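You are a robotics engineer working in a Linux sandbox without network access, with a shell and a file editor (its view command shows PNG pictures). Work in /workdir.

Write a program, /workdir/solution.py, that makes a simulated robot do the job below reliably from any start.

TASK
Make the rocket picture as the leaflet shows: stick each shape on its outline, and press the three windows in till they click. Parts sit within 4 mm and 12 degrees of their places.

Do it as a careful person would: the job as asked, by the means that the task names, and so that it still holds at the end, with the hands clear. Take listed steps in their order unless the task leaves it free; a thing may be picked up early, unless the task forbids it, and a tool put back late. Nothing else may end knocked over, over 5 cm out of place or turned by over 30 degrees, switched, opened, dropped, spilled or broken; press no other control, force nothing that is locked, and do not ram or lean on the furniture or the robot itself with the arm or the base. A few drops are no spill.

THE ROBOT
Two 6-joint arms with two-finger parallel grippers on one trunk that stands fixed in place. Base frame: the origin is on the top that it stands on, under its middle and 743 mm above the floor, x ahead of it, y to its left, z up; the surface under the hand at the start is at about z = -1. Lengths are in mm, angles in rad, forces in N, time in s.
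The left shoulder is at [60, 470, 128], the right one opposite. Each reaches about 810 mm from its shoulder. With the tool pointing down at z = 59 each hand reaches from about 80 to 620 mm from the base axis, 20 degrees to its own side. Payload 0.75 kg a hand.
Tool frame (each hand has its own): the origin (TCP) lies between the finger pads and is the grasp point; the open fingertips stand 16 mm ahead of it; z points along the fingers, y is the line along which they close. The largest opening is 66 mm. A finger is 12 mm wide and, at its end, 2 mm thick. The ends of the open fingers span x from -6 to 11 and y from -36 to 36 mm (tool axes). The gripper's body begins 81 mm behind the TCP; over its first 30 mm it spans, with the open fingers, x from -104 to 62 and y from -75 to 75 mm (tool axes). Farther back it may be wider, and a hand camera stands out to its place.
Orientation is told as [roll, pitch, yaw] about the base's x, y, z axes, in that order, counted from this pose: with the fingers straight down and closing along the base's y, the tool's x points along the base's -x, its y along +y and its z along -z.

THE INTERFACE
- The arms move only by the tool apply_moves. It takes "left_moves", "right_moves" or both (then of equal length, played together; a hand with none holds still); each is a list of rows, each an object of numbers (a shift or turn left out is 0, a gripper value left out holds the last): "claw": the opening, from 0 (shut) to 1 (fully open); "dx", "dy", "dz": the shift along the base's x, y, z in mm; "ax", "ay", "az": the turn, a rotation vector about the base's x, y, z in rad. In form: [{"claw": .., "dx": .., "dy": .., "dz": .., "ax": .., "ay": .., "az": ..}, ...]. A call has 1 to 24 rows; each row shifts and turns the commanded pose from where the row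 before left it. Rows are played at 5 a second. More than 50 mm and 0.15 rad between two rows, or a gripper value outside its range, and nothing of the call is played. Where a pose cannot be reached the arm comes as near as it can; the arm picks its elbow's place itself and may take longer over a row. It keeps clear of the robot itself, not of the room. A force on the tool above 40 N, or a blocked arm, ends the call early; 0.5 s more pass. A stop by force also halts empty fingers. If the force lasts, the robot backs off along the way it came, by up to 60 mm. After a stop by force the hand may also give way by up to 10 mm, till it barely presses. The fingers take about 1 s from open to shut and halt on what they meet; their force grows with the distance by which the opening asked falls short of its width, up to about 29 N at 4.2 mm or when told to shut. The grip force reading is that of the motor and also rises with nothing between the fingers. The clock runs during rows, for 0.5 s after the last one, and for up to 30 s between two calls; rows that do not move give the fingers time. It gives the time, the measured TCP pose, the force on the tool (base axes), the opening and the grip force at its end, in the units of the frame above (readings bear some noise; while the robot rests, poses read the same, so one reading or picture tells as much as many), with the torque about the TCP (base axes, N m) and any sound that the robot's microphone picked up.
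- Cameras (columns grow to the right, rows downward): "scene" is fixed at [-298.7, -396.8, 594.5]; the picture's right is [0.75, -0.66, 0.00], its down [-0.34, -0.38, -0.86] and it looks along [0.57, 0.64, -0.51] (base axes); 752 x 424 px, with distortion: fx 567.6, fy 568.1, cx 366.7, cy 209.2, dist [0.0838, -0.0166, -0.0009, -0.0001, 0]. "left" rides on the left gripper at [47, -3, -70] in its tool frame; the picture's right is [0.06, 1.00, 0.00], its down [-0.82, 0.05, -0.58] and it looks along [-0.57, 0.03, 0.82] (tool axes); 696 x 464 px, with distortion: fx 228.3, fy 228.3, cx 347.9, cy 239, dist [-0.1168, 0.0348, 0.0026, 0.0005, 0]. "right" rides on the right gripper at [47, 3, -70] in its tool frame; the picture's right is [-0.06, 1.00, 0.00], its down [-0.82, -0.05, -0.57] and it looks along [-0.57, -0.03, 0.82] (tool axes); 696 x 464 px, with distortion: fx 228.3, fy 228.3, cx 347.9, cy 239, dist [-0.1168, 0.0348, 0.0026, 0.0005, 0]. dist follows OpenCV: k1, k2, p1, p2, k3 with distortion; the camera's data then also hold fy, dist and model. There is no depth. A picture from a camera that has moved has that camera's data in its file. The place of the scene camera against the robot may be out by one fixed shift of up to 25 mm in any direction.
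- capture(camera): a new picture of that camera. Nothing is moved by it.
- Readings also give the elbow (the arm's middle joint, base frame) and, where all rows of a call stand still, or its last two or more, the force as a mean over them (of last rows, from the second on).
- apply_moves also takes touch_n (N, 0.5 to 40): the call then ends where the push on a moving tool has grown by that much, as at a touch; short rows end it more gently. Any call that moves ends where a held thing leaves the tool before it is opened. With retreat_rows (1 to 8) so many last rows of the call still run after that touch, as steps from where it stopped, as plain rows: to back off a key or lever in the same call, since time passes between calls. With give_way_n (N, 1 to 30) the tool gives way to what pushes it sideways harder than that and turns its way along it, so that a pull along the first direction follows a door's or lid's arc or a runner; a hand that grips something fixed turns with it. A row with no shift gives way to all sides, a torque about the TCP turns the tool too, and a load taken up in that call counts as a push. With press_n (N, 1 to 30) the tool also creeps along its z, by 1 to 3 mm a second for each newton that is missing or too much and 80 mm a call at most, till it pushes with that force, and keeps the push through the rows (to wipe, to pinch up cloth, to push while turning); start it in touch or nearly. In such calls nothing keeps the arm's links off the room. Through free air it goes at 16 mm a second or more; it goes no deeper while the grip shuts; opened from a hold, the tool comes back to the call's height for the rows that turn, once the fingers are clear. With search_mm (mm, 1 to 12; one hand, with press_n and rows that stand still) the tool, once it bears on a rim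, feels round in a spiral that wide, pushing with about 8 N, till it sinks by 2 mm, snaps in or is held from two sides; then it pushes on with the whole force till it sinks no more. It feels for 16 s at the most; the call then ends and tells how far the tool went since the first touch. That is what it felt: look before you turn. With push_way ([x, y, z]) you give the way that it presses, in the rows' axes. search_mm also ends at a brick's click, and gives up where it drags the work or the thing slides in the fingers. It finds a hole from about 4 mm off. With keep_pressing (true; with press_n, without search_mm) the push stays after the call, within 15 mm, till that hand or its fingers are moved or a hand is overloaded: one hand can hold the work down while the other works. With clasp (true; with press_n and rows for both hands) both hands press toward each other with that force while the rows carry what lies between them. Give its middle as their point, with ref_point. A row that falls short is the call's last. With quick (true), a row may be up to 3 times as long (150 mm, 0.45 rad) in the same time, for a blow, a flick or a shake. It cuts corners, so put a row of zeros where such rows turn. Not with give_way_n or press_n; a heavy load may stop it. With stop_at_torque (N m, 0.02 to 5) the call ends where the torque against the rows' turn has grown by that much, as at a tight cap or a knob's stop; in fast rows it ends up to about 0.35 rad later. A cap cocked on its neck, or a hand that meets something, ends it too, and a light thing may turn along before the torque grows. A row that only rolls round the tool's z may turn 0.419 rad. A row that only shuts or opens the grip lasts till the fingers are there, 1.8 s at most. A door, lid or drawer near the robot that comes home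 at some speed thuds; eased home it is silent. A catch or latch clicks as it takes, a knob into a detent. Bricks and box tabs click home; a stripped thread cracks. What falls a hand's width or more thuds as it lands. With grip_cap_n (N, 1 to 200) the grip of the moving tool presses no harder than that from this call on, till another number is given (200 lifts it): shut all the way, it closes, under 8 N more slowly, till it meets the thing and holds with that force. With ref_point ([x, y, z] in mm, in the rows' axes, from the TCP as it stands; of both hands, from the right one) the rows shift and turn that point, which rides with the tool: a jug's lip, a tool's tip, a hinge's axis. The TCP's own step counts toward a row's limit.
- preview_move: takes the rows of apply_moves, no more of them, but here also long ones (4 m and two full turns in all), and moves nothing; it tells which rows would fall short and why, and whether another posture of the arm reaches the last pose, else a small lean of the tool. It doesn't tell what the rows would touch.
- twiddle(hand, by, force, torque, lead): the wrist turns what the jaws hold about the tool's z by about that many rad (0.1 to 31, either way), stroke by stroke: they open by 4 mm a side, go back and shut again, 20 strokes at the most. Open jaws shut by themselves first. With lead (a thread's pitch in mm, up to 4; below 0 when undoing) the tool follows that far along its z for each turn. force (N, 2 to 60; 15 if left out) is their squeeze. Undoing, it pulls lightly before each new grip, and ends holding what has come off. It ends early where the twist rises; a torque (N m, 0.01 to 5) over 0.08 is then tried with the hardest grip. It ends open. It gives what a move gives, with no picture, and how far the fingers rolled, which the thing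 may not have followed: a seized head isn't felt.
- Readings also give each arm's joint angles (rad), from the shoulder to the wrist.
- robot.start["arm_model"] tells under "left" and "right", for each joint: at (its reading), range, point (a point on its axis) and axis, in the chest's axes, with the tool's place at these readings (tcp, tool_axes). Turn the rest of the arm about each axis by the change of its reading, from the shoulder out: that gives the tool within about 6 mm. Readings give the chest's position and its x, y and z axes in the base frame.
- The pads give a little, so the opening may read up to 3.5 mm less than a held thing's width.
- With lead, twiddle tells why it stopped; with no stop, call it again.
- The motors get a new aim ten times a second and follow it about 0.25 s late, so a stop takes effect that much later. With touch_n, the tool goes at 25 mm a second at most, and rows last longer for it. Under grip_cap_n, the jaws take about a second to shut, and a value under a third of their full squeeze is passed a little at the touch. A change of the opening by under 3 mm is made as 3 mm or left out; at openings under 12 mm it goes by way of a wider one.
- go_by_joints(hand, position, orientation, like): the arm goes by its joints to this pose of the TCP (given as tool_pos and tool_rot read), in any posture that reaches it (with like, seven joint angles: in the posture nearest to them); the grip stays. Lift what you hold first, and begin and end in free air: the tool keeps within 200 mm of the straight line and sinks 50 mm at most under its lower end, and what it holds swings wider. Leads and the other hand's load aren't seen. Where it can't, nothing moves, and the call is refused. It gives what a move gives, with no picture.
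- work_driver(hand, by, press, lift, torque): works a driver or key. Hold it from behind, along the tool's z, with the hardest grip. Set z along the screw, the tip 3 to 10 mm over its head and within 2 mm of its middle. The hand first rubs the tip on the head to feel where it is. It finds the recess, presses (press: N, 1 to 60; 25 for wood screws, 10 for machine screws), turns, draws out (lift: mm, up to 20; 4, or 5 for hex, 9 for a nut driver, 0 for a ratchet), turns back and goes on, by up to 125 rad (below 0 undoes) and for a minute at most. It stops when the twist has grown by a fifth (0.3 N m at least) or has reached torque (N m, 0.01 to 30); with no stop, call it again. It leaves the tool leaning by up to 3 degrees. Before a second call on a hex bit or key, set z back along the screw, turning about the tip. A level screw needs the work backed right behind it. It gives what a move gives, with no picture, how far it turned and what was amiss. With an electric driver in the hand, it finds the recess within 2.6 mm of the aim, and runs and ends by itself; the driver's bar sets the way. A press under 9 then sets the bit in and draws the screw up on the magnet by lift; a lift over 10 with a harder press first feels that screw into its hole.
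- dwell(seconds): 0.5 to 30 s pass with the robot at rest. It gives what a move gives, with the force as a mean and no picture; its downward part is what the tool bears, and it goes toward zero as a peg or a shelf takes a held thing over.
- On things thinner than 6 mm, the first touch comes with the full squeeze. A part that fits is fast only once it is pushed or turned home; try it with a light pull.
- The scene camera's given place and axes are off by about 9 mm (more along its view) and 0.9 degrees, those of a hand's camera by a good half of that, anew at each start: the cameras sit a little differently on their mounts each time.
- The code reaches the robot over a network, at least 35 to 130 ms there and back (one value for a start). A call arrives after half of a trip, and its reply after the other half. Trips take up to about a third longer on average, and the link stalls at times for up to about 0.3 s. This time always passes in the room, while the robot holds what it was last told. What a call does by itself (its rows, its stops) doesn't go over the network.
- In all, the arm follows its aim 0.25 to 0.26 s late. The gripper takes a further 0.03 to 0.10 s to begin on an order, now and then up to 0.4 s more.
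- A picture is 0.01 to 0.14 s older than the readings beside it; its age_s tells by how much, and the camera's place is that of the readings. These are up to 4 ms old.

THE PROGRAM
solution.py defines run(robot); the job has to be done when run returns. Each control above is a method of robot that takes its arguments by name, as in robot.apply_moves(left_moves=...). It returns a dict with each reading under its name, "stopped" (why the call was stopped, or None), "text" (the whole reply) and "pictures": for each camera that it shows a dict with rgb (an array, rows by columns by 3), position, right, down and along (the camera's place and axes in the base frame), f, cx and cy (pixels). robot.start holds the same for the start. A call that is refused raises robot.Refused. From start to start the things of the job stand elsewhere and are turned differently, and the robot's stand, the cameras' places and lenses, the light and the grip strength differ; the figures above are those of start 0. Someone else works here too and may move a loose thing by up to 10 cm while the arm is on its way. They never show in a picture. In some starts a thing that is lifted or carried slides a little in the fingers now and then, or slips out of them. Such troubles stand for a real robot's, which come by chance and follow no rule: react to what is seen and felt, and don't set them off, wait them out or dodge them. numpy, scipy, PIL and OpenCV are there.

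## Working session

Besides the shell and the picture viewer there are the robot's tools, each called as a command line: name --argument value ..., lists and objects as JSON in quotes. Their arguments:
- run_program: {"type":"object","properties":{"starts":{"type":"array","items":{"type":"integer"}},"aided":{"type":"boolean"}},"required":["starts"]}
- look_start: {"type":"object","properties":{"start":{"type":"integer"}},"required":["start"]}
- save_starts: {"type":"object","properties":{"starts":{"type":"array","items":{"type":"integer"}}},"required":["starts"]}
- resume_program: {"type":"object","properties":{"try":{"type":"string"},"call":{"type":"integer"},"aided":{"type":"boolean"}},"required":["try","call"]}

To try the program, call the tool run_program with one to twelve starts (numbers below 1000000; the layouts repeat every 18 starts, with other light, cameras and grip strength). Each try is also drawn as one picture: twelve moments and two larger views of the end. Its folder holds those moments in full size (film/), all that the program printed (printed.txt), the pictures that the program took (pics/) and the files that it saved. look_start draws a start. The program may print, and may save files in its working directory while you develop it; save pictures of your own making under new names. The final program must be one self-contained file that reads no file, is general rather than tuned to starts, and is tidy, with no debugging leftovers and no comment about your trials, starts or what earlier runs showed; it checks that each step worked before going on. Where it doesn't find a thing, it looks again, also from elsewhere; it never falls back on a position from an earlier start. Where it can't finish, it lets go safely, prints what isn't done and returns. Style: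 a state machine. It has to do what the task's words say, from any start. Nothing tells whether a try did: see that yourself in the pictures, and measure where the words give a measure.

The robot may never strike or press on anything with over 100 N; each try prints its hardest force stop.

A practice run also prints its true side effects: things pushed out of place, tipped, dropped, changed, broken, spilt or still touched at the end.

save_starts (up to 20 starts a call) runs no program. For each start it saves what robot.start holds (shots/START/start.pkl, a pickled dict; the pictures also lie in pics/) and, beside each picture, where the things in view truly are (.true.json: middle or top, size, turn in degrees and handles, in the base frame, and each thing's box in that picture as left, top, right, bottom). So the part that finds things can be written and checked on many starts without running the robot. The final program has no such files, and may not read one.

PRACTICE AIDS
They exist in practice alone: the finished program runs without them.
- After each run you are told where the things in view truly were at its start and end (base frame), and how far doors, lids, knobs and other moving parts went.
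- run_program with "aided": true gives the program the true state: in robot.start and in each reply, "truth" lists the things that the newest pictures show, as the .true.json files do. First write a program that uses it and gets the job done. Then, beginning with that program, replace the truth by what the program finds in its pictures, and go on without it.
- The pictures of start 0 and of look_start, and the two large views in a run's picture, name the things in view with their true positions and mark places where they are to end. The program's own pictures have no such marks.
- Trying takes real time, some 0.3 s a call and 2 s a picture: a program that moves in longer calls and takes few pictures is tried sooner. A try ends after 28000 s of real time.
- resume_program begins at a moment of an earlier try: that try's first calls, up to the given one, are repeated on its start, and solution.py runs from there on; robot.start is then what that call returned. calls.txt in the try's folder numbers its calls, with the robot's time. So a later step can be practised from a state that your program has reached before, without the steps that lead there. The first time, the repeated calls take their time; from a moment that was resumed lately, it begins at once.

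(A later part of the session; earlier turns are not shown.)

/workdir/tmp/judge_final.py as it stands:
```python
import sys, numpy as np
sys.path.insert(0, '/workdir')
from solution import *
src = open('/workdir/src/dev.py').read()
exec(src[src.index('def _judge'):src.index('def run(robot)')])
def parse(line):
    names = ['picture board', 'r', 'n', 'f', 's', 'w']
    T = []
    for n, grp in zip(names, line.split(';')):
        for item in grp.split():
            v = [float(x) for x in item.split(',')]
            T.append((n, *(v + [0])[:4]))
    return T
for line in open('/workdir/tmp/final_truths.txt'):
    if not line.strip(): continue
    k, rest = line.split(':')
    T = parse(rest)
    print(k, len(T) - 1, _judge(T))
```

View /workdir/tmp/ends_b.png

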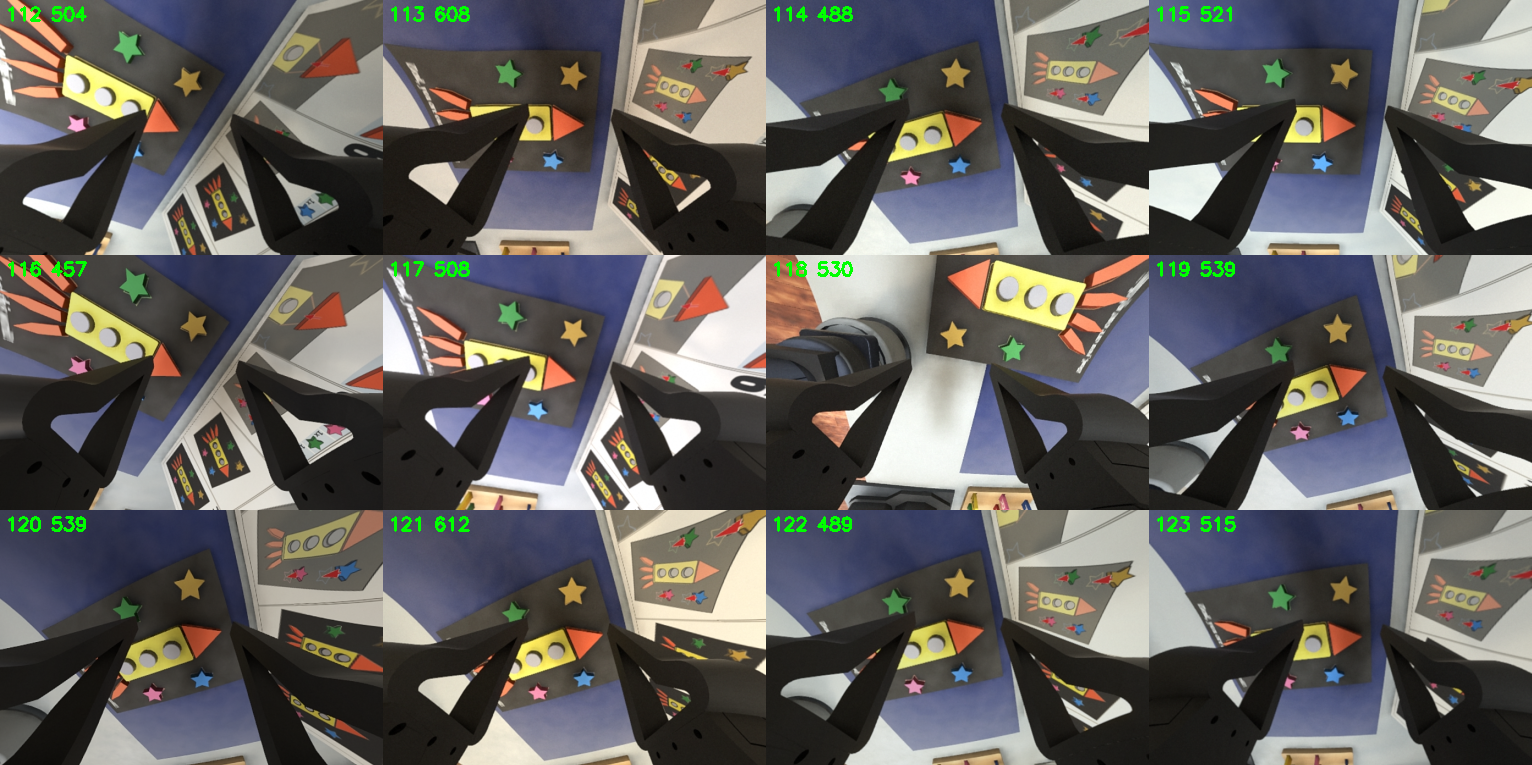

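run_program --starts '[124,125,126,127,128,129]'

```text
start 124: the program ran to its end; ended at 952 s after 432 calls; force stops 0; side effects: none; picture: runs/063_start124/film.png
truly, at the start (base frame, mm): picture board middle [288.0, 66.0, 1.0], turned -77.0 degrees; rocket body middle [-15.0, 268.0, 3.0], turned -12.0 degrees; nose cone middle [373.0, -106.0, 4.0], turned -154.0 degrees; flame shape middle [186.0, 277.0, 4.0], turned -145.0 degrees; flame shape middle [294.0, 280.0, 4.0], turned 51.0 degrees; flame shape middle [37.0, 129.0, 3.0], turned 56.0 degrees; flame shape middle [92.0, -97.0, 3.0], turned -116.0 degrees; star shape middle [342.0, -192.0, 4.0], turned -130.0 degrees; star shape middle [190.0, 184.0, 4.0], turned -39.0 degrees; star shape middle [236.0, -137.0, 4.0], turned -178.0 degrees; star shape middle [124.0, 283.0, 4.0], turned -161.0 degrees; window disc middle [392.0, -277.0, 4.0], turned -58.0 degrees; window disc middle [477.0, -169.0, 6.0], turned 70.0 degrees; window disc middle [73.0, 10.0, 4.0], turned -6.0 degrees; leaflet middle [561.0, 132.0, 130.0], turned -77.0 degrees; letter tile middle [368.0, -329.0, 25.0], turned -77.0 degrees
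truly, at the end (base frame, mm): picture board middle [286.0, 69.0, 1.0], turned -77.0 degrees; rocket body middle [293.0, 70.0, 8.0], turned 103.0 degrees; nose cone middle [368.0, 81.0, 8.0], turned 163.0 degrees; flame shape middle [200.0, 63.0, 8.0], turned -86.0 degrees; flame shape middle [206.0, 37.0, 8.0], turned -68.0 degrees; flame shape middle [215.0, 11.0, 8.0], turned -50.0 degrees; flame shape middle [197.0, 90.0, 8.0], turned -104.0 degrees; star shape middle [365.0, 159.0, 8.0], turned 67.0 degrees; star shape middle [368.0, 18.0, 8.0], turned -77.0 degrees; star shape middle [280.0, 141.0, 8.0], turned 67.0 degrees; star shape middle [279.0, -5.0, 8.0], turned -149.0 degrees; window disc middle [256.0, 62.0, 16.0], turned -166.0 degrees; window disc middle [293.0, 70.0, 16.0], turned 173.0 degrees; window disc middle [330.0, 79.0, 16.0], turned -113.0 degrees; letter tile middle [299.0, -408.0, 25.0], turned -77.0 degrees; letter tile middle [313.0, -468.0, 25.0], turned -77.0 degrees

start 125: the program ran to its end; ended at 1076 s after 500 calls; force stops 0; side effects: none; picture: runs/063_start125/film.png
truly, at the start (base frame, mm): picture board middle [336.0, 72.0, 1.0], turned -86.0 degrees; rocket body middle [307.0, 287.0, 4.0], turned 16.0 degrees; nose cone middle [454.0, -116.0, 4.0], turned 123.0 degrees; flame shape middle [179.0, 279.0, 4.0], turned -173.0 degrees; flame shape middle [396.0, 411.0, 4.0], turned 2.0 degrees; flame shape middle [289.0, -152.0, 4.0], turned 39.0 degrees; flame shape middle [128.0, -184.0, 3.0], turned 165.0 degrees; star shape middle [372.0, -89.0, 4.0], turned 163.0 degrees; star shape middle [312.0, 430.0, 3.0], turned -51.0 degrees; star shape middle [326.0, -237.0, 4.0], turned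 31.0 degrees; star shape middle [205.0, 430.0, 3.0], turned 0.0 degrees; window disc middle [93.0, 57.0, 4.0], turned 123.0 degrees; window disc middle [134.0, 129.0, 4.0], turned -134.0 degrees; window disc middle [415.0, -198.0, 6.0], turned -21.0 degrees; leaflet middle [606.0, 94.0, 130.0], turned -86.0 degrees; letter tile middle [358.0, -330.0, 25.0], turned -86.0 degrees
truly, at the end (base frame, mm): picture board middle [333.0, 72.0, 1.0], turned -85.0 degrees; rocket body middle [340.0, 73.0, 8.0], turned 94.0 degrees; nose cone middle [415.0, 86.0, 8.0], turned 34.0 degrees; flame shape middle [247.0, 80.0, 8.0], turned -94.0 degrees; flame shape middle [248.0, 107.0, 8.0], turned -112.0 degrees; flame shape middle [253.0, 52.0, 8.0], turned -77.0 degrees; flame shape middle [254.0, 26.0, 8.0], turned -58.0 degrees; star shape middle [427.0, 147.0, 8.0], turned -86.0 degrees; star shape middle [402.0, 10.0, 8.0], turned 59.0 degrees; star shape middle [338.0, 143.0, 8.0], turned 131.0 degrees; star shape middle [314.0, 1.0, 8.0], turned 59.0 degrees; window disc middle [340.0, 73.0, 16.0], turned 39.0 degrees; window disc middle [302.0, 70.0, 16.0], turned -99.0 degrees; window disc middle [378.0, 76.0, 16.0], turned 105.0 degrees; letter tile middle [367.0, -454.0, 25.0], turned -86.0 degrees; letter tile middle [283.0, -460.0, 25.0], turned -86.0 degrees

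start 126: the program ran to its end; ended at 959 s after 446 calls; force stops 0; side effects: none; picture: runs/063_start126/film.png
truly, at the start (base frame, mm): picture board middle [360.0, 184.0, 1.0], turned -94.0 degrees; rocket body middle [367.0, 362.0, 4.0], turned -60.0 degrees; nose cone middle [455.0, -9.0, 4.0], turned -115.0 degrees; flame shape middle [189.0, 193.0, 2.0], turned 14.0 degrees; flame shape middle [265.0, 408.0, 4.0], turned -37.0 degrees; flame shape middle [193.0, -18.0, 4.0], turned 127.0 degrees; flame shape middle [90.0, 27.0, 2.0], turned -136.0 degrees; star shape middle [335.0, -48.0, 4.0], turned 81.0 degrees; star shape middle [458.0, 561.0, 2.0], turned -80.0 degrees; star shape middle [82.0, 127.0, 2.0], turned 25.0 degrees; star shape middle [486.0, 411.0, 4.0], turned 127.0 degrees; window disc middle [394.0, -105.0, 5.0], turned 16.0 degrees; window disc middle [339.0, -164.0, 4.0], turned 89.0 degrees; window disc middle [315.0, 45.0, 5.0], turned 25.0 degrees; letter tile middle [237.0, -211.0, 24.0], turned -94.0 degrees; letter tile middle [322.0, -217.0, 24.0], turned -94.0 degrees
truly, at the end (base frame, mm): picture board middle [356.0, 188.0, 1.0], turned -94.0 degrees; rocket body middle [364.0, 188.0, 8.0], turned -94.0 degrees; nose cone middle [439.0, 176.0, 8.0], turned 147.0 degrees; flame shape middle [271.0, 179.0, 8.0], turned -85.0 degrees; flame shape middle [277.0, 233.0, 8.0], turned -120.0 degrees; flame shape middle [273.0, 208.0, 8.0], turned -103.0 degrees; flame shape middle [273.0, 152.0, 8.0], turned -67.0 degrees; star shape middle [461.0, 249.0, 8.0], turned -94.0 degrees; star shape middle [418.0, 115.0, 8.0], turned -166.0 degrees; star shape middle [373.0, 259.0, 8.0], turned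 -22.0 degrees; star shape middle [330.0, 121.0, 8.0], turned -22.0 degrees; window disc middle [364.0, 188.0, 15.0], turned 42.0 degrees; window disc middle [402.0, 185.0, 15.0], turned 84.0 degrees; window disc middle [326.0, 191.0, 15.0], turned 51.0 degrees; letter tile middle [313.0, -341.0, 24.0], turned -94.0 degrees; letter stand middle [303.0, -554.0, 36.0], turned -94.0 degrees

start 127: the program ran to its end; ended at 1070 s after 462 calls; force stops 0; side effects: none; picture: runs/063_start127/film.png
truly, at the start (base frame, mm): picture board middle [356.0, 1.0, 0.0], turned -96.0 degrees; rocket body middle [248.0, 293.0, 3.0], turned -125.0 degrees; nose cone middle [428.0, -254.0, 3.0], turned 138.0 degrees; flame shape middle [473.0, 174.0, 3.0], turned -13.0 degrees; flame shape middle [62.0, 94.0, 2.0], turned 102.0 degrees; flame shape middle [299.0, -323.0, 3.0], turned 14.0 degrees; flame shape middle [324.0, -162.0, 3.0], turned 160.0 degrees; star shape middle [289.0, -240.0, 3.0], turned -92.0 degrees; star shape middle [146.0, 37.0, 2.0], turned -26.0 degrees; star shape middle [379.0, -166.0, 3.0], turned -139.0 degrees; star shape middle [350.0, 145.0, 3.0], turned 84.0 degrees; window disc middle [234.0, -158.0, 5.0], turned -167.0 degrees; window disc middle [155.0, -30.0, 3.0], turned -83.0 degrees; window disc middle [435.0, -168.0, 5.0], turned -27.0 degrees; letter tile middle [301.0, -398.0, 24.0], turned -96.0 degrees; letter tile middle [217.0, -389.0, 24.0], turned -96.0 degrees
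truly, at the end (base frame, mm): picture board middle [351.0, 1.0, 0.0], turned -98.0 degrees; rocket body middle [357.0, 0.0, 7.0], turned -98.0 degrees; nose cone middle [430.0, -15.0, 7.0], turned 143.0 degrees; flame shape middle [265.0, -2.0, 7.0], turned -89.0 degrees; flame shape middle [264.0, -29.0, 7.0], turned -71.0 degrees; flame shape middle [274.0, 51.0, 7.0], turned -124.0 degrees; flame shape middle [267.0, 26.0, 7.0], turned -107.0 degrees; star shape middle [458.0, 55.0, 7.0], turned -25.0 degrees; star shape middle [407.0, -74.0, 7.0], turned 46.0 degrees; star shape middle [373.0, 66.0, 7.0], turned -98.0 degrees; star shape middle [320.0, -65.0, 7.0], turned -97.0 degrees; window disc middle [319.0, 5.0, 15.0], turned -174.0 degrees; window disc middle [357.0, 0.0, 15.0], turned -115.0 degrees; window disc middle [395.0, -5.0, 15.0], turned 175.0 degrees; letter tile middle [294.0, -460.0, 24.0], turned -96.0 degrees; letter tile middle [301.0, -398.0, 24.0], turned -96.0 degrees

start 128: the program ran to its end; ended at 926 s after 412 calls; force stops 0; side effects: none; picture: runs/063_start128/film.png
truly, at the start (base frame, mm): picture board middle [347.0, 19.0, 3.0], turned -95.0 degrees; rocket body middle [361.0, 203.0, 6.0], turned -7.0 degrees; nose cone middle [349.0, -240.0, 6.0], turned 56.0 degrees; flame shape middle [499.0, 170.0, 6.0], turned 165.0 degrees; flame shape middle [362.0, 292.0, 6.0], turned -100.0 degrees; flame shape middle [167.0, 160.0, 4.0], turned 92.0 degrees; flame shape middle [71.0, -113.0, 4.0], turned -128.0 degrees; star shape middle [267.0, -156.0, 6.0], turned 134.0 degrees; star shape middle [160.0, 280.0, 4.0], turned -94.0 degrees; star shape middle [149.0, -131.0, 4.0], turned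 -178.0 degrees; star shape middle [472.0, 268.0, 6.0], turned -94.0 degrees; window disc middle [427.0, -159.0, 7.0], turned 94.0 degrees; window disc middle [191.0, -318.0, 6.0], turned 153.0 degrees; window disc middle [173.0, 89.0, 6.0], turned -79.0 degrees; letter tile middle [289.0, -387.0, 26.0], turned -96.0 degrees; letter tile middle [370.0, -427.0, 26.0], turned -96.0 degrees
truly, at the end (base frame, mm): picture board middle [342.0, 21.0, 3.0], turned -95.0 degrees; rocket body middle [349.0, 20.0, 10.0], turned 85.0 degrees; nose cone middle [424.0, 8.0, 10.0], turned 146.0 degrees; flame shape middle [256.0, -13.0, 10.0], turned -67.0 degrees; flame shape middle [258.0, 42.0, 10.0], turned -103.0 degrees; flame shape middle [256.0, 15.0, 10.0], turned -86.0 degrees; flame shape middle [265.0, 68.0, 10.0], turned -122.0 degrees; star shape middle [444.0, 79.0, 10.0], turned -167.0 degrees; star shape middle [399.0, -50.0, 10.0], turned 49.0 degrees; star shape middle [359.0, 91.0, 10.0], turned 49.0 degrees; star shape middle [312.0, -48.0, 10.0], turned -167.0 degrees; window disc middle [349.0, 20.0, 17.0], turned -26.0 degrees; window disc middle [387.0, 17.0, 17.0], turned 29.0 degrees; window disc middle [311.0, 23.0, 17.0], turned -85.0 degrees; letter tile middle [370.0, -427.0, 26.0], turned -96.0 degrees; letter tile middle [283.0, -449.0, 26.0], turned -96.0 degrees

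start 129: the program ran to its end; ended at 921 s after 430 calls; force stops 0; side effects: none; picture: runs/063_start129/film.png
truly, at the start (base frame, mm): picture board middle [253.0, 139.0, -2.0], turned -78.0 degrees; rocket body middle [283.0, 344.0, 1.0], turned -54.0 degrees; nose cone middle [355.0, -114.0, 1.0], turned 36.0 degrees; flame shape middle [285.0, 435.0, 1.0], turned 83.0 degrees; flame shape middle [147.0, 352.0, 1.0], turned 149.0 degrees; flame shape middle [150.0, -30.0, 1.0], turned 26.0 degrees; flame shape middle [19.0, 141.0, 0.0], turned 123.0 degrees; star shape middle [222.0, -224.0, 0.0], turned -77.0 degrees; star shape middle [39.0, 309.0, 0.0], turned -102.0 degrees; star shape middle [186.0, -147.0, 1.0], turned -118.0 degrees; star shape middle [197.0, 421.0, 1.0], turned 63.0 degrees; window disc middle [193.0, -8.0, 3.0], turned 161.0 degrees; window disc middle [387.0, -24.0, 3.0], turned -9.0 degrees; window disc middle [283.0, -15.0, 3.0], turned -172.0 degrees; leaflet middle [519.0, 230.0, 127.0], turned -78.0 degrees; letter tile middle [324.0, -258.0, 22.0], turned -78.0 degrees
truly, at the end (base frame, mm): picture board middle [250.0, 142.0, -2.0], turned -79.0 degrees; rocket body middle [258.0, 144.0, 5.0], turned 101.0 degrees; nose cone middle [343.0, 160.0, 5.0], turned -79.0 degrees; flame shape middle [163.0, 165.0, 5.0], turned -106.0 degrees; flame shape middle [178.0, 86.0, 5.0], turned -52.0 degrees; flame shape middle [165.0, 140.0, 5.0], turned -88.0 degrees; flame shape middle [170.0, 113.0, 5.0], turned -70.0 degrees; star shape middle [334.0, 228.0, 5.0], turned -151.0 degrees; star shape middle [330.0, 89.0, 5.0], turned -79.0 degrees; star shape middle [248.0, 212.0, 5.0], turned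 136.0 degrees; star shape middle [239.0, 70.0, 5.0], turned 66.0 degrees; window disc middle [258.0, 144.0, 13.0], turned -159.0 degrees; window disc middle [295.0, 151.0, 13.0], turned -2.0 degrees; window disc middle [220.0, 137.0, 13.0], turned 169.0 degrees; letter tile middle [349.0, -380.0, 22.0], turned -78.0 degrees; letter tile middle [266.0, -397.0, 22.0], turned -78.0 degrees
```

```bash
cd /workdir; cmp solution.py final_b.py && echo same; sed -i -E '/^12[4-9]:/d' tmp/final_truths.txt; cat >> tmp/final_truths.txt <<'EOF'
124: 286,69,1,-77; 293,70,8,103; 368,81,8,163; 200,63,8,-86 206,37,8,-68 215,11,8,-50 197,90,8,-104; 365,159,8,67 368,18,8,-77 280,141,8,67 279,-5,8,-149; 256,62,16 293,70,16 330,79,16
125: 333,72,1,-85; 340,73,8,94; 415,86,8,34; 247,80,8,-94 248,107,8,-112 253,52,8,-77 254,26,8,-58; 427,147,8,-86 402,10,8,59 338,143,8,131 314,1,8,59; 340,73,16 302,70,16 378,76,16
126: 356,188,1,-94; 364,188,8,-94; 439,176,8,147; 271,179,8,-85 277,233,8,-120 273,208,8,-103 273,152,8,-67; 461,249,8,-94 418,115,8,-166 373,259,8,-22 330,121,8,-22; 364,188,15 402,185,15 326,191,15
127: 351,1,0,-98; 357,0,7,-98; 430,-15,7,143; 265,-2,7,-89 264,-29,7,-71 274,51,7,-124 267,26,7,-107; 458,55,7,-25 407,-74,7,46 373,66,7,-98 320,-65,7,-97; 319,5,15 357,0,15 395,-5,15
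128: 342,21,3,-95; 349,20,10,85; 424,8,10,146; 256,-13,10,-67 258,42,10,-103 256,15,10,-86 265,68,10,-122; 444,79,10,-167 399,-50,10,49 359,91,10,49 312,-48,10,-167; 349,20,17 387,17,17 311,23,17
129: 250,142,-2,-79; 258,144,5,101; 343,160,5,-79; 163,165,5,-106 178,86,5,-52 165,140,5,-88 170,113,5,-70; 334,228,5,-151 330,89,5,-79 248,212,5,136 239,70,5,66; 258,144,13 295,151,13 220,137,13
EOF
python tmp/judge_final.py | tail -6; grep -H . runs/06[123]_*/printed.txt; grep -n -E "^(import|from) " solution.py; grep -c -i -E "dbg|truth|open\(|pickle" solution.py
```

```text
same
124 13 JUDGE 13/13 r1.1/0 n1.0/0 f0.5/0 f0.6/0 f0.2/0 f0.2/0 s1.1/0 s0.6/0 s0.5/0 s1.2/0 w0.8/15 w1.1/15 w0.9/15
125 13 JUDGE 13/13 r1.0/1 n1.2/1 f1.9/0 f2.0/0 f3.3/1 f1.5/0 s1.5/1 s1.5/0 s1.5/0 s0.4/0 w1.0/15 w1.3/15 w0.8/15
126 13 JUDGE 13/13 r0.6/0 n2.0/1 f1.4/0 f0.9/1 f0.8/0 f2.3/0 s0.7/0 s1.3/0 s0.6/0 s2.2/0 w0.6/14 w0.2/14 w0.9/14
127 13 JUDGE 13/13 r1.9/0 n2.3/1 f1.4/0 f1.5/0 f1.8/1 f2.0/0 s1.4/1 s1.4/0 s2.8/0 s0.7/1 w2.3/15 w1.9/15 w1.6/15
128 13 JUDGE 13/13 r1.0/0 n1.5/1 f1.2/1 f0.8/1 f0.5/0 f1.4/0 s2.0/0 s2.0/0 s0.3/0 s0.6/0 w1.0/14 w0.8/14 w1.3/14
129 13 JUDGE 13/13 r0.5/0 n1.5/0 f1.6/0 f1.2/0 f1.1/0 f0.7/0 s2.1/0 s0.9/0 s0.9/1 s1.0/1 w0.5/15 w0.3/15 w0.9/15
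runs/061_start113/printed.txt:Stopped in STICK: something lies on the outline
runs/062_start118/printed.txt:Stopped in STICK: something lies on the outline
10:from contextlib import suppress
11:from copy import copy
12:from dataclasses import dataclass, replace
13:from enum import Enum, auto
14:from itertools import product
16:import cv2
17:import numpy as np
18:from scipy.optimize import least_squares
19:from scipy.spatial.transform import Rotation
0
```

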